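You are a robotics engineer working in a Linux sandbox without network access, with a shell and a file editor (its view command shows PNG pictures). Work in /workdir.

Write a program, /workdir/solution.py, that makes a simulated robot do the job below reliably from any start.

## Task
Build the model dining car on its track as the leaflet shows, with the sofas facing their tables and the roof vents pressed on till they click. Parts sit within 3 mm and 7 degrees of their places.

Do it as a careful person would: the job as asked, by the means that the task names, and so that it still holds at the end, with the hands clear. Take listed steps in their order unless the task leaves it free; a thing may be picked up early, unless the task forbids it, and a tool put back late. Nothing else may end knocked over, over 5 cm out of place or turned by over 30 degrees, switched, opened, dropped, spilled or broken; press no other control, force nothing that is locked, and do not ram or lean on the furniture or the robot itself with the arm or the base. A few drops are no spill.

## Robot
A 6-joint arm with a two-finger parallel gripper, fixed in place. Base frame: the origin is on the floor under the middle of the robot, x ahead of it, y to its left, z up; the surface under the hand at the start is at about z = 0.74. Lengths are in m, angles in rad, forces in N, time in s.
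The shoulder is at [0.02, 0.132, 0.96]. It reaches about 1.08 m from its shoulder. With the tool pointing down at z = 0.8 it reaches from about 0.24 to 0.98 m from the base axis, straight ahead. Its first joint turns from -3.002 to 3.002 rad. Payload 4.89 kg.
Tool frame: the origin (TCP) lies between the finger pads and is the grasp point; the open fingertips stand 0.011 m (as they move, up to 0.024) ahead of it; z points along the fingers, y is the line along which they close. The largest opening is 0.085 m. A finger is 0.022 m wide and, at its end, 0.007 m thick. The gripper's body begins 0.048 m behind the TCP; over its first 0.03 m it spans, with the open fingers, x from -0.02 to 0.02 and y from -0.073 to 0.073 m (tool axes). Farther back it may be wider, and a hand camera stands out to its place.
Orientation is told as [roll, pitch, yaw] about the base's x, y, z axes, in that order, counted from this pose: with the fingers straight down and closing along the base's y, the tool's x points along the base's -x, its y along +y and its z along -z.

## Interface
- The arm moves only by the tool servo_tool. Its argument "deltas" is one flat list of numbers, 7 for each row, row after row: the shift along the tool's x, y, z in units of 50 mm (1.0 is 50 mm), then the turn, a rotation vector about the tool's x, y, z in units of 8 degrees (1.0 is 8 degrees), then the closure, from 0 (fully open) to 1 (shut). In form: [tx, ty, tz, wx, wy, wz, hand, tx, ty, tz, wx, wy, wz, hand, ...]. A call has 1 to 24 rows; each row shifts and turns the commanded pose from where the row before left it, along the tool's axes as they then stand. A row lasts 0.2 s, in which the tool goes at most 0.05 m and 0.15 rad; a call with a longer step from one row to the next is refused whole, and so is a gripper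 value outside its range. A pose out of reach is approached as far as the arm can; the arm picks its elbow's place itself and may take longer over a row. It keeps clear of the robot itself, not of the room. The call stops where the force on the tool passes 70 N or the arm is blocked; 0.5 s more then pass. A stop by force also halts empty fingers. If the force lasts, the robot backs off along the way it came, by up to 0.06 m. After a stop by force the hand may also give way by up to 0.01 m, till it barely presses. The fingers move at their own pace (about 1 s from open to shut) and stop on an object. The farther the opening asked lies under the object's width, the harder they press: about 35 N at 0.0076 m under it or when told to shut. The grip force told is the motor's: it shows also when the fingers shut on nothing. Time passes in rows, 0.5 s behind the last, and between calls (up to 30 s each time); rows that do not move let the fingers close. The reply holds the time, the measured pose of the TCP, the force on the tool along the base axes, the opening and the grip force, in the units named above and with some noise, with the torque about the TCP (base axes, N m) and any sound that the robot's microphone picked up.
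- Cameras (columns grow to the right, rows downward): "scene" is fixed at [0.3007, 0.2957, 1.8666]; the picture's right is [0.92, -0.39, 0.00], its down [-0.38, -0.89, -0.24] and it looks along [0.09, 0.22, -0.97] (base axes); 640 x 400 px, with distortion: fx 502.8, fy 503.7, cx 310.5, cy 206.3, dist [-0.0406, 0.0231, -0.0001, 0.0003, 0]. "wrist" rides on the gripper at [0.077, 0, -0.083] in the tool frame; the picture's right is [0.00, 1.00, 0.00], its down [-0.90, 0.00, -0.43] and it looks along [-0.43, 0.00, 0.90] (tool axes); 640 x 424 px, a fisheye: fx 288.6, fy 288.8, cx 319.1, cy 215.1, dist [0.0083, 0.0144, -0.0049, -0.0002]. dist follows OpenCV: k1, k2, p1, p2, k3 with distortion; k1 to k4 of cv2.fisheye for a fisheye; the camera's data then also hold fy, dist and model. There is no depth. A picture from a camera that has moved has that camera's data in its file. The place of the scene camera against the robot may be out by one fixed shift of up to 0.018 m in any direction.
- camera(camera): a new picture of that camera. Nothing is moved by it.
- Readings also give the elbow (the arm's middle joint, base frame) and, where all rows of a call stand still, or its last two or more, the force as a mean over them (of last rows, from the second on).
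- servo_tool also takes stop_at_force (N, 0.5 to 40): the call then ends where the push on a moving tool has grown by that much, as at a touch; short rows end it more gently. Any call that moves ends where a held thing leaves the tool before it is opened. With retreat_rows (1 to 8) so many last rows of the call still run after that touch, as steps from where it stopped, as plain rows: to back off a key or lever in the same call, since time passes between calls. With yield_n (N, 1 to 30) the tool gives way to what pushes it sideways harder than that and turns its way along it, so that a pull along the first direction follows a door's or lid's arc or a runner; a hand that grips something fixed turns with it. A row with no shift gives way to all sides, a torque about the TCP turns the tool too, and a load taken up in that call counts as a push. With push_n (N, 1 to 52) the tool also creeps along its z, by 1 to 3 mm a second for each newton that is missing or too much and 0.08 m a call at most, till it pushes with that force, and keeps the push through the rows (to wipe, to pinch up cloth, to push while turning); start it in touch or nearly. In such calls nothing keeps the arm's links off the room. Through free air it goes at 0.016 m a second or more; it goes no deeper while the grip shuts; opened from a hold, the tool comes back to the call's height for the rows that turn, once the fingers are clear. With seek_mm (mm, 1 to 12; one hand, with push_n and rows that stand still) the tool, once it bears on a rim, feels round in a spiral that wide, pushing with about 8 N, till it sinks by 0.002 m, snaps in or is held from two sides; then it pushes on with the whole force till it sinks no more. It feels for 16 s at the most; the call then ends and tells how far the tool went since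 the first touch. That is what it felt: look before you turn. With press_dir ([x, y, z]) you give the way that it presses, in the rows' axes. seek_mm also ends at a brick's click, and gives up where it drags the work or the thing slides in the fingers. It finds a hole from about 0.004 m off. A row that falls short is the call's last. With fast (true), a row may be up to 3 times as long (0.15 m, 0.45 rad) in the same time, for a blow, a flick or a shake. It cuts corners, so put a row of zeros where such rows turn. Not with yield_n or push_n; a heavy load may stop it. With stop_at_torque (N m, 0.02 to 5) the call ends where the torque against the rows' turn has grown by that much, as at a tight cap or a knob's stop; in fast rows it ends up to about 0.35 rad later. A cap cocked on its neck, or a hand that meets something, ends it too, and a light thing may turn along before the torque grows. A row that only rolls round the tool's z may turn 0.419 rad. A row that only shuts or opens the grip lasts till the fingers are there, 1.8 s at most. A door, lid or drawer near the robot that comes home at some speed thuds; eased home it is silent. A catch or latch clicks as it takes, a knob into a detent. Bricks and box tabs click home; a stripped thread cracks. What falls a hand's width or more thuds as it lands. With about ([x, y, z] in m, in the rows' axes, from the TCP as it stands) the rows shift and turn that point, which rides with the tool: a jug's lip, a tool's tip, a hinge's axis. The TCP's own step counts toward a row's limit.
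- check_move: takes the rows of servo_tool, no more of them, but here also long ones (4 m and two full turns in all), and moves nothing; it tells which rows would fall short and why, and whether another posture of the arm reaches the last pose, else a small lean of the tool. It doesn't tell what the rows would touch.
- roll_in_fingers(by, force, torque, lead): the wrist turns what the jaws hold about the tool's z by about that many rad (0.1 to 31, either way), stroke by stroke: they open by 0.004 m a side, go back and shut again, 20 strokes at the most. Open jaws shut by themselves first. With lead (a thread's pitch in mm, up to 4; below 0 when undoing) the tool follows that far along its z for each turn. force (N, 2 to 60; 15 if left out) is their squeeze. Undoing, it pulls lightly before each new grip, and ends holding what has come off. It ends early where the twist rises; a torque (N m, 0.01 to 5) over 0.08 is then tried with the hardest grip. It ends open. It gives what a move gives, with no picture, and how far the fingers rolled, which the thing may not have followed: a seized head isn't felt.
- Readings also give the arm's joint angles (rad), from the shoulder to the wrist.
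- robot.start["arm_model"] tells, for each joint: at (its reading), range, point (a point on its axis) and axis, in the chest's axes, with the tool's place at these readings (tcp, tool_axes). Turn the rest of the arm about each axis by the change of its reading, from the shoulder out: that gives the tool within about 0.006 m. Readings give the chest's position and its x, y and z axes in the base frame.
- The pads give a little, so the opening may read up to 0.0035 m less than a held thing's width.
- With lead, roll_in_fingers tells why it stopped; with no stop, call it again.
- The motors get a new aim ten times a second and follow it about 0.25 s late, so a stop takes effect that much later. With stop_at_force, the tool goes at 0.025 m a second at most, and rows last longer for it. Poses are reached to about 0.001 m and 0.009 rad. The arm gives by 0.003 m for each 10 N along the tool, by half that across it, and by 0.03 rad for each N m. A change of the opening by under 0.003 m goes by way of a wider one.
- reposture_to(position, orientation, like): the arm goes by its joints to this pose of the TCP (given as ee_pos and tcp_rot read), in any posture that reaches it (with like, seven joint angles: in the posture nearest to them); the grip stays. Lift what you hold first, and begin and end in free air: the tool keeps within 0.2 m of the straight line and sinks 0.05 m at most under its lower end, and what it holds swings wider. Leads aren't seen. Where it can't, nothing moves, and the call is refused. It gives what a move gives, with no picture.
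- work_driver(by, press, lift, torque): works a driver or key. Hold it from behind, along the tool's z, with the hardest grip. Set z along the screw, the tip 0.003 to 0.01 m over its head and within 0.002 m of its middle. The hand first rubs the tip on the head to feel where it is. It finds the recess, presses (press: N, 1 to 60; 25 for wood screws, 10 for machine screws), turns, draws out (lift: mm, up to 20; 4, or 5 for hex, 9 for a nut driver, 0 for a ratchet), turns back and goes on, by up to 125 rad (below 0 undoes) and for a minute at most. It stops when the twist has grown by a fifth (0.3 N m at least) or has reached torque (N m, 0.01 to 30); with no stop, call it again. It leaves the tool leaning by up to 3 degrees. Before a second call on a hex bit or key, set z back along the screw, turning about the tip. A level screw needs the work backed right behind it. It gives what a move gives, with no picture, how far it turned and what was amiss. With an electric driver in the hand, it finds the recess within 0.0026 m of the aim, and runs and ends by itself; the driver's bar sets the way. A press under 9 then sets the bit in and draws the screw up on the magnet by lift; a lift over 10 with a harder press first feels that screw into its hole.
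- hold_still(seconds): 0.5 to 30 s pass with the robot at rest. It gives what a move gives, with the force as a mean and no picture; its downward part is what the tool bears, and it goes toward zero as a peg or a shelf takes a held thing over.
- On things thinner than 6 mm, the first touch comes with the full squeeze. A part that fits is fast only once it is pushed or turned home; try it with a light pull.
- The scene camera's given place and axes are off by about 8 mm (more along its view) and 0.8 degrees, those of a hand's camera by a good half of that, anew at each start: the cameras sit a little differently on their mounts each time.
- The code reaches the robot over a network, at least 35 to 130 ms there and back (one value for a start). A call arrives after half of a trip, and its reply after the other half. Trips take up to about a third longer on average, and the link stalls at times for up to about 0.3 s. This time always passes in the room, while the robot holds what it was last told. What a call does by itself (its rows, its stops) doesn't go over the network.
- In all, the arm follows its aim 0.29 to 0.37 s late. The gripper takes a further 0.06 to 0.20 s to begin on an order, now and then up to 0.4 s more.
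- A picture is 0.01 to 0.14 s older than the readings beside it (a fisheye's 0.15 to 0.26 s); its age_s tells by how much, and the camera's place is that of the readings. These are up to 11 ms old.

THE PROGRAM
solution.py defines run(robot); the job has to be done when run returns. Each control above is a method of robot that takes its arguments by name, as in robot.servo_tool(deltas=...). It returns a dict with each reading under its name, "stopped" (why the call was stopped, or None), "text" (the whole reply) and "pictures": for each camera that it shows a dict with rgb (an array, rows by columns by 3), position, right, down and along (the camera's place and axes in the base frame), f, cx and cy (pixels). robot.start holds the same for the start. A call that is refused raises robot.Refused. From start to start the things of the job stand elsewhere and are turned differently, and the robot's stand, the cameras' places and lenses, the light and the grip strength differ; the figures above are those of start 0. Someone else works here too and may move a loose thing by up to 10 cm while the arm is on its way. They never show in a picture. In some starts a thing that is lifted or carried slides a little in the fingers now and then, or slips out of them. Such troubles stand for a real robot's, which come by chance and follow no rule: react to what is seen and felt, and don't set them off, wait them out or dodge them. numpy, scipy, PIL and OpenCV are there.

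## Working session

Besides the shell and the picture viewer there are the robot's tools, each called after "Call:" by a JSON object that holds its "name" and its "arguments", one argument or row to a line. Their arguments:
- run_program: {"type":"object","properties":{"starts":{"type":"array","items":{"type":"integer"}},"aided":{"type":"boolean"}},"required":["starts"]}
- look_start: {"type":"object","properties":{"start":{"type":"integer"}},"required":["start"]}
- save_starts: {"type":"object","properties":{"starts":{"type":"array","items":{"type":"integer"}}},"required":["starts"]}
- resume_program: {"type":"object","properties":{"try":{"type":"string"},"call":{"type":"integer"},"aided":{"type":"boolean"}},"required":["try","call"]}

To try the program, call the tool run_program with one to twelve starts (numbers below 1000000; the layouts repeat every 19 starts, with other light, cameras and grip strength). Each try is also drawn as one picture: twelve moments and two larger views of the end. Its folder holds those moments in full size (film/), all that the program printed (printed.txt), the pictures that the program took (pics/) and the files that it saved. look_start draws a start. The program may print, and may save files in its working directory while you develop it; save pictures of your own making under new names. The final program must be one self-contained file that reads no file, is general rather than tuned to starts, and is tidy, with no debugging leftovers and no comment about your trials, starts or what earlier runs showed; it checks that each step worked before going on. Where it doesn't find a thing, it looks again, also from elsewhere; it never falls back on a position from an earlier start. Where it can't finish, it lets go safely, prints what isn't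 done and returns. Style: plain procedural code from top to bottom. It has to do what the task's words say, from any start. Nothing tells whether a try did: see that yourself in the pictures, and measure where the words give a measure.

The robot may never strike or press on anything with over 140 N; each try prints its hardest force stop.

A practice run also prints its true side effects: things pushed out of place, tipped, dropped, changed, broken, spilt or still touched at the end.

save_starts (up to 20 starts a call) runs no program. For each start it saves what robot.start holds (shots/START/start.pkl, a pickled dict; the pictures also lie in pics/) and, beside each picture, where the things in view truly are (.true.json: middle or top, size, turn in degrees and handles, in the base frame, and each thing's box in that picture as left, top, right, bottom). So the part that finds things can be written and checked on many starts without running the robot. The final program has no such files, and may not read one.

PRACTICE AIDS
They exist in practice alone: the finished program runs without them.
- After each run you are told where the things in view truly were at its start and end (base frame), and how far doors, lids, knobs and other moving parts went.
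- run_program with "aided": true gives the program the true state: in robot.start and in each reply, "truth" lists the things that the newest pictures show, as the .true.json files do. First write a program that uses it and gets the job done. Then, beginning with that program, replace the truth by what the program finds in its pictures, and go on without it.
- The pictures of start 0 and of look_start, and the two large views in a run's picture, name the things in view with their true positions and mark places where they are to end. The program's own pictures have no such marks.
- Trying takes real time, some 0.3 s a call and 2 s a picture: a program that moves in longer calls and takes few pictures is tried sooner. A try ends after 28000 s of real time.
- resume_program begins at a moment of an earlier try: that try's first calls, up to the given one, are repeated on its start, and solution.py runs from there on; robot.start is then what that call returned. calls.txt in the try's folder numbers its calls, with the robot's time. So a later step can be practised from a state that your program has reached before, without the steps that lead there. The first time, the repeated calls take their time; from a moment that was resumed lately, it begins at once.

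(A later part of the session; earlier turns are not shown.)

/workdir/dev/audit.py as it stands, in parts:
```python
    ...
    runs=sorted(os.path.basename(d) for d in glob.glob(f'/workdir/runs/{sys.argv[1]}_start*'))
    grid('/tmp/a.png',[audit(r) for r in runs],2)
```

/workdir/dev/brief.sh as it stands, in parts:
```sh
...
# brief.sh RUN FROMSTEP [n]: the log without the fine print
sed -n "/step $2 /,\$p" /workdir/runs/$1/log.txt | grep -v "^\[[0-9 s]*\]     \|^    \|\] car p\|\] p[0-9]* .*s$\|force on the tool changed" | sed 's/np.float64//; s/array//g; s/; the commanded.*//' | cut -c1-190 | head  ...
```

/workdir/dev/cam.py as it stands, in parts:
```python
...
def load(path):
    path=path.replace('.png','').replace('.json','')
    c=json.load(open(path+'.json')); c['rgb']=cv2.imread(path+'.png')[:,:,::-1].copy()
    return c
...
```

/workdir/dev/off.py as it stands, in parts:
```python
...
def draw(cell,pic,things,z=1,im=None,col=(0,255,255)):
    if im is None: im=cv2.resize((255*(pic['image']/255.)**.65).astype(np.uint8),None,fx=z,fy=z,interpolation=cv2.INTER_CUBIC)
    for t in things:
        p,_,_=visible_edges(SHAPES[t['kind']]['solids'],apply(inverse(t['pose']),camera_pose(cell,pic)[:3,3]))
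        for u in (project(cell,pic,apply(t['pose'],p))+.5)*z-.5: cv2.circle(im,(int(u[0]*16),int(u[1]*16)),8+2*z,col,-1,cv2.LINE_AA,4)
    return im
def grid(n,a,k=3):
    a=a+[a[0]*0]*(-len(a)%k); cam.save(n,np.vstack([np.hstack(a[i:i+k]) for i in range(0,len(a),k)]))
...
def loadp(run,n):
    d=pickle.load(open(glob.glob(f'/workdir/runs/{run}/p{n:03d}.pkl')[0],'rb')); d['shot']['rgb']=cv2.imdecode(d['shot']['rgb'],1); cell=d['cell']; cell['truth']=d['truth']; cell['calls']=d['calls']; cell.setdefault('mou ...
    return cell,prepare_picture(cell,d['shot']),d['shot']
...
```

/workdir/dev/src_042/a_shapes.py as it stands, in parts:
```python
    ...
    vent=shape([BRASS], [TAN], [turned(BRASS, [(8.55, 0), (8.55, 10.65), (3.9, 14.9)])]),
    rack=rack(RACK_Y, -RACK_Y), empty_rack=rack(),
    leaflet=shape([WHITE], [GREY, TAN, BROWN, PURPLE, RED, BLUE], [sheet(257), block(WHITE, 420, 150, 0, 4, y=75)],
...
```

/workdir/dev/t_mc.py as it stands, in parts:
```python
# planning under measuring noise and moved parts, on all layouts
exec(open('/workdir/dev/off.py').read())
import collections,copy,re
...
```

```bash
cd /workdir; cat > /tmp/k9.py <<'E'
exec(open('/workdir/dev/off.py').read())
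ims=[]; last=None
for n in range(1,186):
    d=pickle.load(open(f'/workdir/runs/042_start145/p{n:03d}.pkl','rb'))
    for x in d['truth'] or []:
        if x['name']=='slotted rack' and (x['centre'],x['yaw'])!=last: last=(x['centre'],x['yaw']); print(n,last)
for n in (93,94,97,101,102,103,104,105,106):
    c,p,_=loadp('042_start145',n); im=draw(c,p,[t for t in c['things'] if t['kind'] in ('empty_rack','wall')]); cv2.putText(im,f'p{n}',(10,20),0,.6,(255,255,0),2); ims.append(im)
grid('/tmp/a.png',ims,3)
E
OMP_NUM_THREADS=1 python /tmp/k9.py; sed -n '/step 12 /,$p' runs/042_start145/log.txt | sed -n 1,48p | sed 's/np.float64//; s/array//g; s/the force on.*got//; s/ line \[.*//' | cut -c1-150
```

```text
[436 922s] ===== step 12 wall (0, 23.55, 53, 0) real 893
[440 931s] car p091 floor [ 0.08 -0.15 -0.23] end [-0.04 -0.69  3.01]
[443 939s] car p092 floor [-0.18  0.34  1.42] end [-0.14  0.26  2.22]
[445 942s] p093 [ 286.  847.  938. -108.] 0.2s
[445 942s] found wall [285.93 848.4  746.67 134.86] tilt 0 TRUE d [ 0.1  0.6 -0.5] yaw -45.0 tilt 0
[445 942s] grip of 20 0.0s ('fit', [-225.0, -0.0], 4, 15, ([ 0.  ,  0.  , 55.19]), 'cost 1.4', 'stretch 772')
[452 955s] pick p094 gap 3.6 F [-0.27  0.07  0.02] [0.01 0.   0.44 0.   2.   0.  ] TRUE d [ 0.1  0.7 -0.5] yaw -45.0 tilt 0
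[453 956s] TEST DROP wall [447.52 699.68 798.81 -44.9 ] track [-78.89  96.67  58.15] 14 23
[455 961s] MISHAP wall it slipped out of the fingers (next t19) tool [475.54 675.27 853.3  -44.9 ]
[459 971s] car p095 floor [ 0.1  -0.49 -0.59] end [ 0.08 -0.25 -0.54]
[462 978s] car p096 floor [-0.18  0.74  0.69] end [ 0.14 -0.24  1.66]
[470 998s] p100 [474. 707. 975.   8.] 0.3s
[470 998s] p100 [474. 707. 975.   8.] 0.2s
[470 998s] p100 [474. 707. 975.   8.] 0.3s
[470 998s] LOCATE p097-100 24s [475.51 675.46 797.67 -44.9 ] -> (([413.28, 696.43, 758.37, -55.13]), 'tilt 86', (1.4027741721748472), 'TRUE d [0.3 0.5
[470 998s] found wall [413.28 696.43 758.37 -55.13] tilt 86 TRUE d [0.3 0.5 0. ] yaw -55.0 tilt 85
[470 998s] grip of 106 0.2s ('SHIFT', [-235.0, 4.0], 49.6, 56.6, ([ 0.  , 14.84, 24.8 ]), 'cost -5.9', 'stretch 670')
[471 1008s]   at [473.94 707.17 974.6    7.83] [-172.    8.] F [0.17 0.06 0.07] gap 56.9 True
[472 1012s]   at [431.84 707.67 825.2  -55.1 ] [-235.    4.] F [ 0.09 -0.24  0.22] gap 56.9 True
[473 1014s]   at [433.64 706.67 791.5  -55.1 ] [-235.    4.] F [ 0.16 -0.2  -0.01] gap 56.9 True
[475 1016s]   at [432.24 707.57 791.7  -55.1 ] [-235.    4.] F [ 0.24  0.03 -0.21] gap 56.9 True
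[476 1018s]   at [433.44 709.67 774.8  -55.1 ] [-235.    4.] F [ 0.01 -0.08 -0.24] gap 56.9 True
[477 1020s]   at [433.44 709.57 775.   -55.1 ] [-235.    4.] F [-0.03 -0.11  0.29] gap 49.6 True
[477 1020s] pick p101 gap 49.6 F [-0.03 -0.11  0.29] [-0.45  0.    0.24  0.   -1.78  0.  ] TRUE d [0.8 0.8 0. ] yaw -55.0 tilt 85
[481 1032s] p102 [330. 794. 832. 135.] 0.1s
[485 1041s] STOPPED stopped in row 18:  [0.0, 0.4, 0.7]
[487 1045s] set down [347.85 811.12 762.17 -45.14] tilt 90 track [-228.18  104.87   21.5 ]
[491 1052s] car p103 floor [ 0.3  -0.65 -0.14] end [ 0.06  0.02 -1.6 ]
[494 1060s] car p104 floor [-0.17  0.2   0.23] end [-0.25  0.38  1.87]
[504 1083s] p108 [356. 781. 976. -21.] 0.4s
[504 1083s] p108 [356. 781. 976. -21.] 0.4s
[504 1083s] p108 [356. 781. 976. -21.] 0.4s
[504 1083s] LOCATE p105-108 26s [347.85 811.12 762.17 -45.14] -> (([348.46, 812.3 , 759.24, -43.88]), 'tilt 103', (1.6304679292150612), 'TRUE d [ 0.4 
[504 1083s] found wall [348.46 812.3  759.24 -43.88] tilt 103 TRUE d [ 0.4  0.9 -0.5] yaw 136.0 tilt 102
[504 1083s] grip of 88 0.2s None
[504 1083s] MAKE ROOM wall [-228.59  106.13   18.57]
[504 1083s] way out [-56.62 -56.52   0.  ]
[504 1083s] way out [-56.62 -56.52   0.  ]
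[505 1099s]   at [355.94 781.07 975.8  -21.  ] [-201.    9.] F [ 0.08 -0.14  0.02] gap 0.3 True
[507 1107s]   at [ 305.74  764.67  825.5  -180.  ] [ 0. 35.] F [-0.16 -0.12  0.13] gap 0.3 True
[508 1109s]   at [ 305.84  763.77  789.5  -179.94] [-0. 34.] F [ 0.08 -0.06 -0.02] gap 0.3 True
[509 1113s]   at [ 318.24  763.67  772.1  -179.94] [-0. 34.] F [ 0.03 -0.26 -0.02] gap 0.3 True
[510 1116s] STOPPED stopped in row 15:  [-0.2, -1.3, 1.0]
[510 1116s]   at [304.04 740.87 765.9  179.6 ] [-0. 35.] F [-0.2 -1.3  1. ] gap 0.3 False
[511 1118s]   at [278.24 740.17 802.5  179.6 ] [ 0. 35.] F [-0.3   0.11 -0.07] gap 0.3 True
[511 1118s] DRAGGED wall [348.46 812.3  759.24 -43.88] -> [291.84 755.78 759.24 -43.88] 29s
[515 1126s] car p109 floor [ 0.07 -0.08 -0.29] end [ 0.01  0.14 -0.16]
[518 1134s] car p110 floor [-0.2   0.39  0.08] end [ 0.07 -0.26 -3.71]
```

View /tmp/a.png

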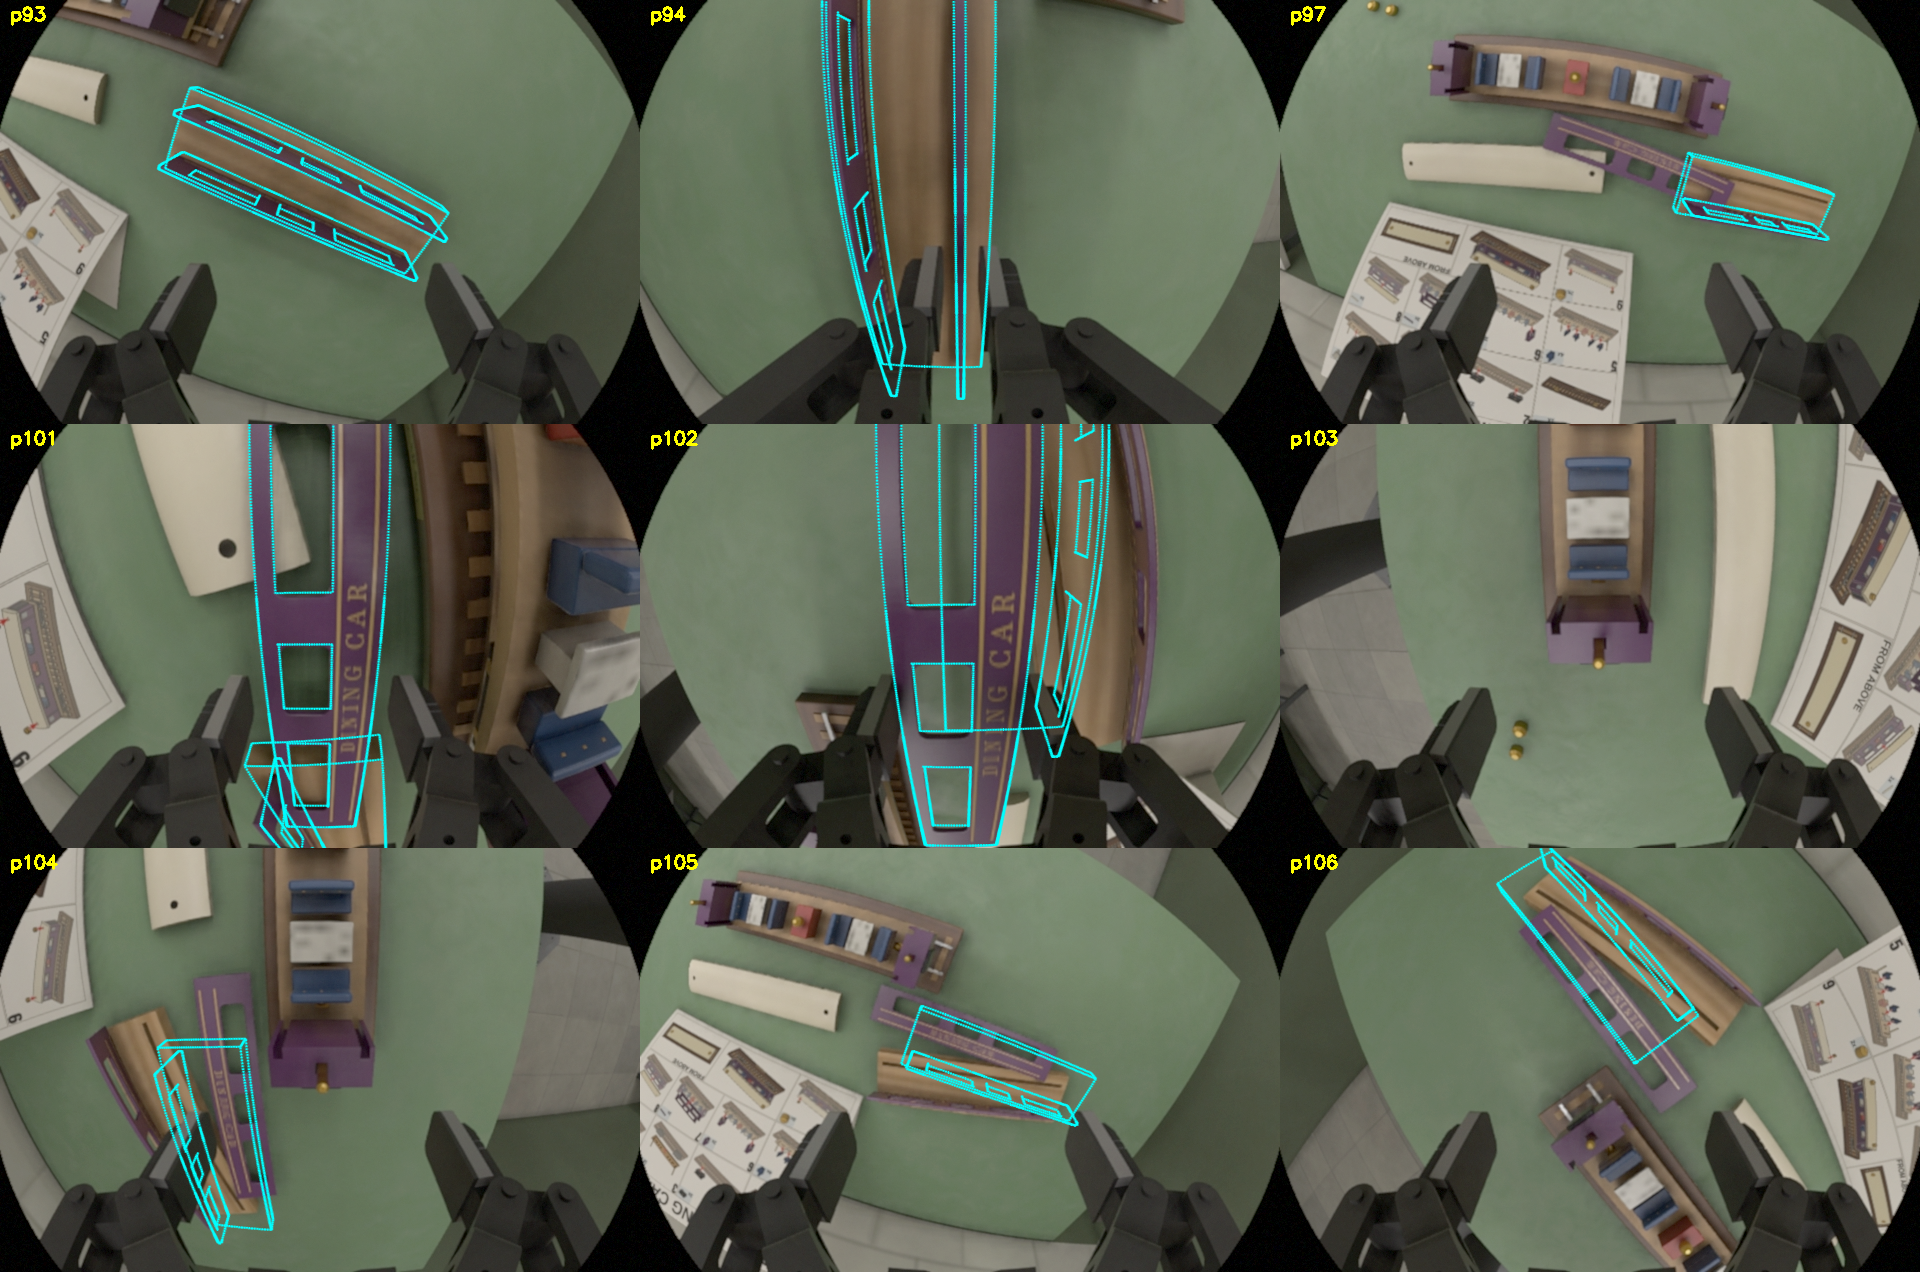

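```bash
cd /workdir/dev/src; wc -l *; cat d_survey.py y_main.py
```

```text
   208 a_shapes.py
   274 b_vision.py
   265 c_motion.py
   205 d_survey.py
   175 d_tumbled.py
   495 e_grasp.py
   226 f_build.py
    54 y_main.py
   137 z_debug.py
  2039 total
# ---------------------------------------------------------------- keeping track of the things

LEVEL = (3, 3, 0, 0, 0, 0.1)
NEEDED = dict(floor=1, rack=1, roof=1, bogie=2, counter=1, table=2, sofa=4, end=2, vent=2)
STATIONS = [(0, -100), (0, 170), (-380, -40), (380, -40), (-330, 230), (330, 230)]


def things_of(cell, kind, placed=False):
    return [thing for thing in cell['things'] if thing['kind'] == kind and thing['placed'] == placed]


def apart(pose, other):
    return np.linalg.norm(pose[:2, 3] - other[:2, 3])


def stands_loose(cell, thing):
    return not thing['placed'] and thing['pose'][2, 2] > 0.9999 and abs(thing['pose'][2, 3] - cell['table']) < 0.5


def gap_between(thing, other):
    points = apply(thing['pose'], SHAPES[thing['kind']]['cloud'])
    return distance_to(SHAPES[other['kind']]['solids'], other['pose'], points)


def collide(thing, other):
    return gap_between(thing, other) < (3 if other['kind'] == 'leaflet' else -3)


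def refit(cell, picture, thing):
    """The pose of a thing that should be within a millimetre or so of its known one, and the fit's quality."""
    return fit_edges(cell, [picture], thing, (0.5, 0.5, 0, 0, 0, 0.5 / SHAPES[thing['kind']]['radius']))


def colour_overlap(cell, picture, thing):
    """How well the thing's silhouette and the patch of its colours there cover each other, from 0 to 1."""
    inside = silhouette(cell, picture, thing)
    around = (cv2.dilate(inside.astype(np.uint8), None, iterations=7) > 0) & ~inside
    own = np.isin(picture['labels'], SHAPES[thing['kind']]['colours'])
    return (own & inside).sum() / ((inside & (picture['labels'] != HIDDEN)).sum() + (own & around).sum() + 1)


def labels_at(cell, picture, thing, points):
    """The colours that the picture shows at these points of the thing; HIDDEN where they are not in view."""
    pixels = project(cell, picture, points)[None].astype(np.float32)
    labels = cv2.remap(picture['labels'], pixels, None, cv2.INTER_NEAREST, borderValue=HIDDEN)[0]
    return np.where(unobstructed(cell, picture, thing, points), labels, HIDDEN)


def colour_share(cell, picture, thing):
    """The share of the thing that is in view, and the share of that which has its colours."""
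    model = SHAPES[thing['kind']]
    labels = labels_at(cell, picture, thing, apply(thing['pose'], model['cloud'][::len(model['cloud']) // 150 + 1]))
    return (labels != HIDDEN).mean(), np.isin(labels, model['colours']).sum() / max((labels != HIDDEN).sum(), 1)


def identify(cell, picture, kind, x, y):
    """The thing of this kind that stands about there, if the picture shows one."""
    radius = SHAPES[kind]['radius']
    full_turn = dict(vent=0.1, sofa=2 * np.pi, end=2 * np.pi).get(kind, np.pi)
    poses = [at(x, y, cell['table'], yaw) for yaw in np.arange(0, full_turn, np.pi / 12)]
    matches = match_outline(cell, picture, kind, poses, 0.4 * radius + 4)
    options = []
    for overlap, _, pose in matches[:3]:
        if overlap > max(0.4, 0.85 * matches[0][0]):
            poses = [pose @ at(yaw=turn) for turn in np.radians([-6, -3, 0, 3, 6])]
            for overlap, on_table, pose in match_outline(cell, picture, kind, poses, 4 + radius / 6)[:1]:
                thing = dict(kind=kind, pose=pose, placed=False)
                thing['pose'], quality = fit_edges(cell, [picture], thing, LEVEL, (4, 2.5, 1.5))
                thing['score'] = overlap + quality
                if overlap > 0.55 and on_table > 0.45 and quality > 0.3 and thing['score'] + on_table > 2.05:
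                    options.append(thing)
    return max(options, key=lambda thing: thing['score'], default=None)


def detect(cell, picture, kind):
    """The things of this kind that the picture shows standing on the table, the surest first."""
    found = [identify(cell, picture, kind, x, y) for x, y in colour_blobs(cell, picture, kind)]
    return sorted(filter(None, found), key=lambda thing: -thing['score'])


def detect_leaflet(cell, picture):
    """The leaflet, which leans behind the track and faces it, if the picture shows it."""
    leaflet = dict(kind='leaflet', pose=cell['track']['pose'] @ at(y=260), placed=True)
    for turns, reach in ((np.arange(-40, 41, 5), 150), (np.arange(-6, 7), 40), (np.arange(-2, 2.1, 0.5), 12)):
        poses = [leaflet['pose'] @ at(yaw=turn) for turn in np.radians(turns)]
        matches = match_outline(cell, picture, 'leaflet', poses, reach)
        if not matches:
            return []
        leaflet['score'], _, leaflet['pose'] = matches[0]
    leaflet['pose'], quality = fit_edges(cell, [picture], leaflet, LEVEL, (6, 4, 2.5))
    return [leaflet] if leaflet['score'] > 0.68 and quality > 0.5 else []


def update_things(cell, picture):
    """Check the loose things that are in view, and add those that are new or were moved."""
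    if not things_of(cell, 'leaflet', True):
        cell['things'] += detect_leaflet(cell, picture)
    eye = camera_pose(cell, picture)
    unexplained, doubtful = dict(picture, labels=picture['labels'].copy()), []
    for thing in cell['things']:
        in_view, coloured = colour_share(cell, picture, thing)
        if in_view > 0.5 and stands_loose(cell, thing):
            pose, quality = fit_edges(cell, [picture], thing, LEVEL, (4, 2.5, 1.5))
            if quality < 0.4 or coloured < 0.5:
                doubtful.append((thing, coloured))
                continue
            if apart(eye, pose) < eye[2, 3] - cell['table']:
                thing['pose'] = pose
        if in_view:
            unexplained['labels'][silhouette(cell, picture, thing, margin=1)] = HIDDEN
    for thing, _ in doubtful:
        forget(cell, thing)
    for kind, count in NEEDED.items():
        if len(things_of(cell, kind, True)) == count or count == 1 and things_of(cell, kind):
            continue
        for thing in detect(cell, unexplained, kind)[:count]:
            surplus = sum(other['kind'] == kind for other in cell['things']) >= count
            if thing['score'] > 1.45 * surplus and not any(collide(thing, other) for other in cell['things']):
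                cell['things'].append(thing)
    for thing, coloured in doubtful:
        replaced = any(other['kind'] == thing['kind'] and apart(other['pose'], thing['pose'])
                       < SHAPES[thing['kind']]['radius'] for other in cell['things'])
        if coloured > 0.35 and not replaced:
            cell['things'].append(thing)


def overview(cell, point, turn=0.0):
    """Look down from high over the point, or from as near to it as the arm gets."""
    distance = np.hypot(*point[:2])
    views = [tool_pose((*point[:2] * np.clip(distance, *limits) / distance, cell['table'] + 305),
                       heading(point) + turn) for limits in ((400, 800), (460, 700))]
    return look_from(cell, views)


def middle_of_parts(cell, picture):
    """The middle of the coloured parts that the picture shows on the green table, else the point under the hand."""
    low = cell['tool'][:2, 3] - 700
    labels = plan_view(cell, picture, low, low + 1400, cell['table'], 4)
    table = cv2.morphologyEx((labels == GREEN).astype(np.uint8), cv2.MORPH_CLOSE, np.ones((25, 25)), borderValue=0)
    parts = np.argwhere(np.isin(labels, [TAN, BLUE, PURPLE, RED]) & (table > 0))
    return low + 4 * np.median(parts, axis=0)[::-1] if len(parts) > 30 else cell['tool'][:2, 3]


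def find_track(cell):
    """Go over the middle of the parts and look for the track; its y axis points away from the robot."""
    picture = prepare_picture(cell, cell['robot'].start['pictures']['wrist'])
    for turn in (0, 0, 1.2, -1.2, 2.2, -2.2):
        picture = overview(cell, middle_of_parts(cell, picture), turn) or picture
        for track in detect(cell, picture, 'track')[:1]:
            if track['pose'][:2, 1] @ track['pose'][:2, 3] < 0:
                track['pose'] = track['pose'] @ at(yaw=np.pi)
            return dict(track, placed=True)
    raise Unfinished('the track was not found')


def search_table(cell, wanted):
    """Look the table over, and again from other sides, till so many of each kind are known."""
    for turn, shift in ((0, 0), (1.3, 60), (-1.3, -60)):
        for x, y in STATIONS:
            if things_of(cell, 'leaflet', True) and all(len(things_of(cell, kind)) >= wanted[kind] for kind in wanted):
                return
            if picture := overview(cell, apply(cell['track']['pose'], (x + shift, y + shift, 0)), turn):
                update_things(cell, picture)


def sight_track(cell, picture):
    """The track's edges in a picture of the camera that is not yet calibrated, if they can be told."""
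    for z in (0, 6, -6, 11, -11):
        poses = [cell['track']['pose'] @ at(z=z, yaw=yaw) for yaw in np.radians([-2, -1, 0, 1, 2])]
        for _, _, pose in match_outline(cell, picture, 'track', poses, 25)[:1]:
            pose, quality = fit_edges(cell, [picture], dict(cell['track'], pose=pose),
                                      (5, 5, 8, 0.02, 0.02, 0.05), (6, 4, 3, 2, 1.5))
            if quality > 0.65:
                return find_edges(cell, picture, cell['track'], pose, 1.5)
    return None


def calibrate(cell):
    """Find how the hand camera sits on its mount, and the table's height, from views of the track."""
    track, pictures, tools = cell['track'], [], []
    for x, turn, tilt in ((0, 0, 0), (0, 0, 0.3), (0, 0, -0.5), (100, 1.4, 0), (-90, 2.6, 0),
                          (-100, -1.4, 0), (90, -2.6, 0)):
        point = apply(track['pose'], (x, 0, 20))
        if picture := look_from(cell, views_of(point, 105, [neutral_yaw(point) + turn], [tilt])):
            pictures.append(picture)
            tools.append(cell['tool'])
    edge_sets = [edges for picture in pictures if (edges := sight_track(cell, picture))]
    if len(edge_sets) < 3:
        raise Mishap('the hand camera could not be calibrated on the track')
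    spread = (20, 20, 20, 0, 0, 0.1, 10, 10, 10, 0.03, 0.03, 0.03)
    for scale in (10, 2, 0.5):
        track['pose'], _, _ = adjust_pose(cell, edge_sets, track['pose'], track['pose'], spread, np.zeros(12), scale)
    track['pose'], quality = fit_edges(cell, pictures, track, spread, (3, 2, 1.5))
    if quality < 0.6:
        raise Mishap('the views of the track do not agree')
    cell['table'] = track['pose'][2, 3]
    # The camera's given places also stand a little aside of the readings, the same way everywhere.
    gaps = np.concatenate([picture['given'][:3, 3] - tool[:3, 3] for picture, tool in zip(pictures, tools)])
    terms = np.vstack([np.c_[tool[:3, :3], np.eye(3)[:, :2]] for tool in tools])
    solution = np.linalg.lstsq(terms, gaps, rcond=None)[0]
    turns = [(inverse(tool) @ picture['given'])[:3, :3] for picture, tool in zip(pictures, tools)]
    cell['mount'] = rigid(solution[:3], Rotation.from_matrix(turns).mean().as_rotvec())
    cell['reading offset'] = cell['reading offset'] + np.append(solution[3:], 0)


# ---------------------------------------------------------------- the job

def survey(cell):
    """Find the track, calibrate the camera on it, and find the parts."""
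    cell['track'] = find_track(cell)
    calibrate(cell)
    cell['things'] = [cell['track']]
    search_table(cell, NEEDED)
    cell['table edges'] = ConvexHull(obstacle_points(cell)[1:, :2]).equations
    if not things_of(cell, 'rack'):
        raise Mishap('the rack with the walls was not found')
    stand = things_of(cell, 'rack')[0]
    stand = look_at(cell, stand) or stand
    cell['things'] += [dict(stand, kind='wall', pose=stand['pose'] @ at(0, RACK_Y * side, RACK_Z)) for side in BOTH]
    stand.update(kind='empty_rack', placed=True)


def prepare(cell):
    for _ in range(3):
        try:
            return survey(cell)
        except (Mishap, cell['robot'].Refused) as trouble:
            print(f'While looking round: {trouble}.')
    raise Unfinished('the table could not be surveyed')


def clear_away(cell):
    """Lay down what the hand still holds, at the last just where it is, and lift the hand clear."""
    for attempt in range(3):
        try:
            if cell['held'] and attempt < 2:
                set_down(cell)
            elif cell['held']:
                move_up(cell, cell['table'] - cell['tool'][2, 3], step=3, stop_at_force=3)
                let_go(cell)
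            move_up(cell, max(cell['table'] + 260 - cell['tool'][2, 3], 0), step=25)
            return
        except (Mishap, cell['robot'].Refused) as trouble:
            print(f'While clearing away: {trouble}.')


def run(robot):
    cell = {'robot': robot, 'things': [], 'held': None, 'lost': {}, 'failed poses': [], 'closure': 0.0, 'sounds': '',
            'table': 740.0, 'table tone': np.array([-0.2, -0.35, 4.4]), 'camera fix': np.eye(4),
            'reading offset': np.zeros(3)}
    note_reading(cell, robot.start)
    cell['mount'] = inverse(cell['tool']) @ given_pose(robot.start['pictures']['wrist'])
    try:
        prepare(cell)
        build(cell)
        print('The dining car is built.')
    except Unfinished as trouble:
        print(f'Not finished: {trouble}. Not in place:', ', '.join(kind for kind, _ in steps_left(cell)))
    clear_away(cell)
```

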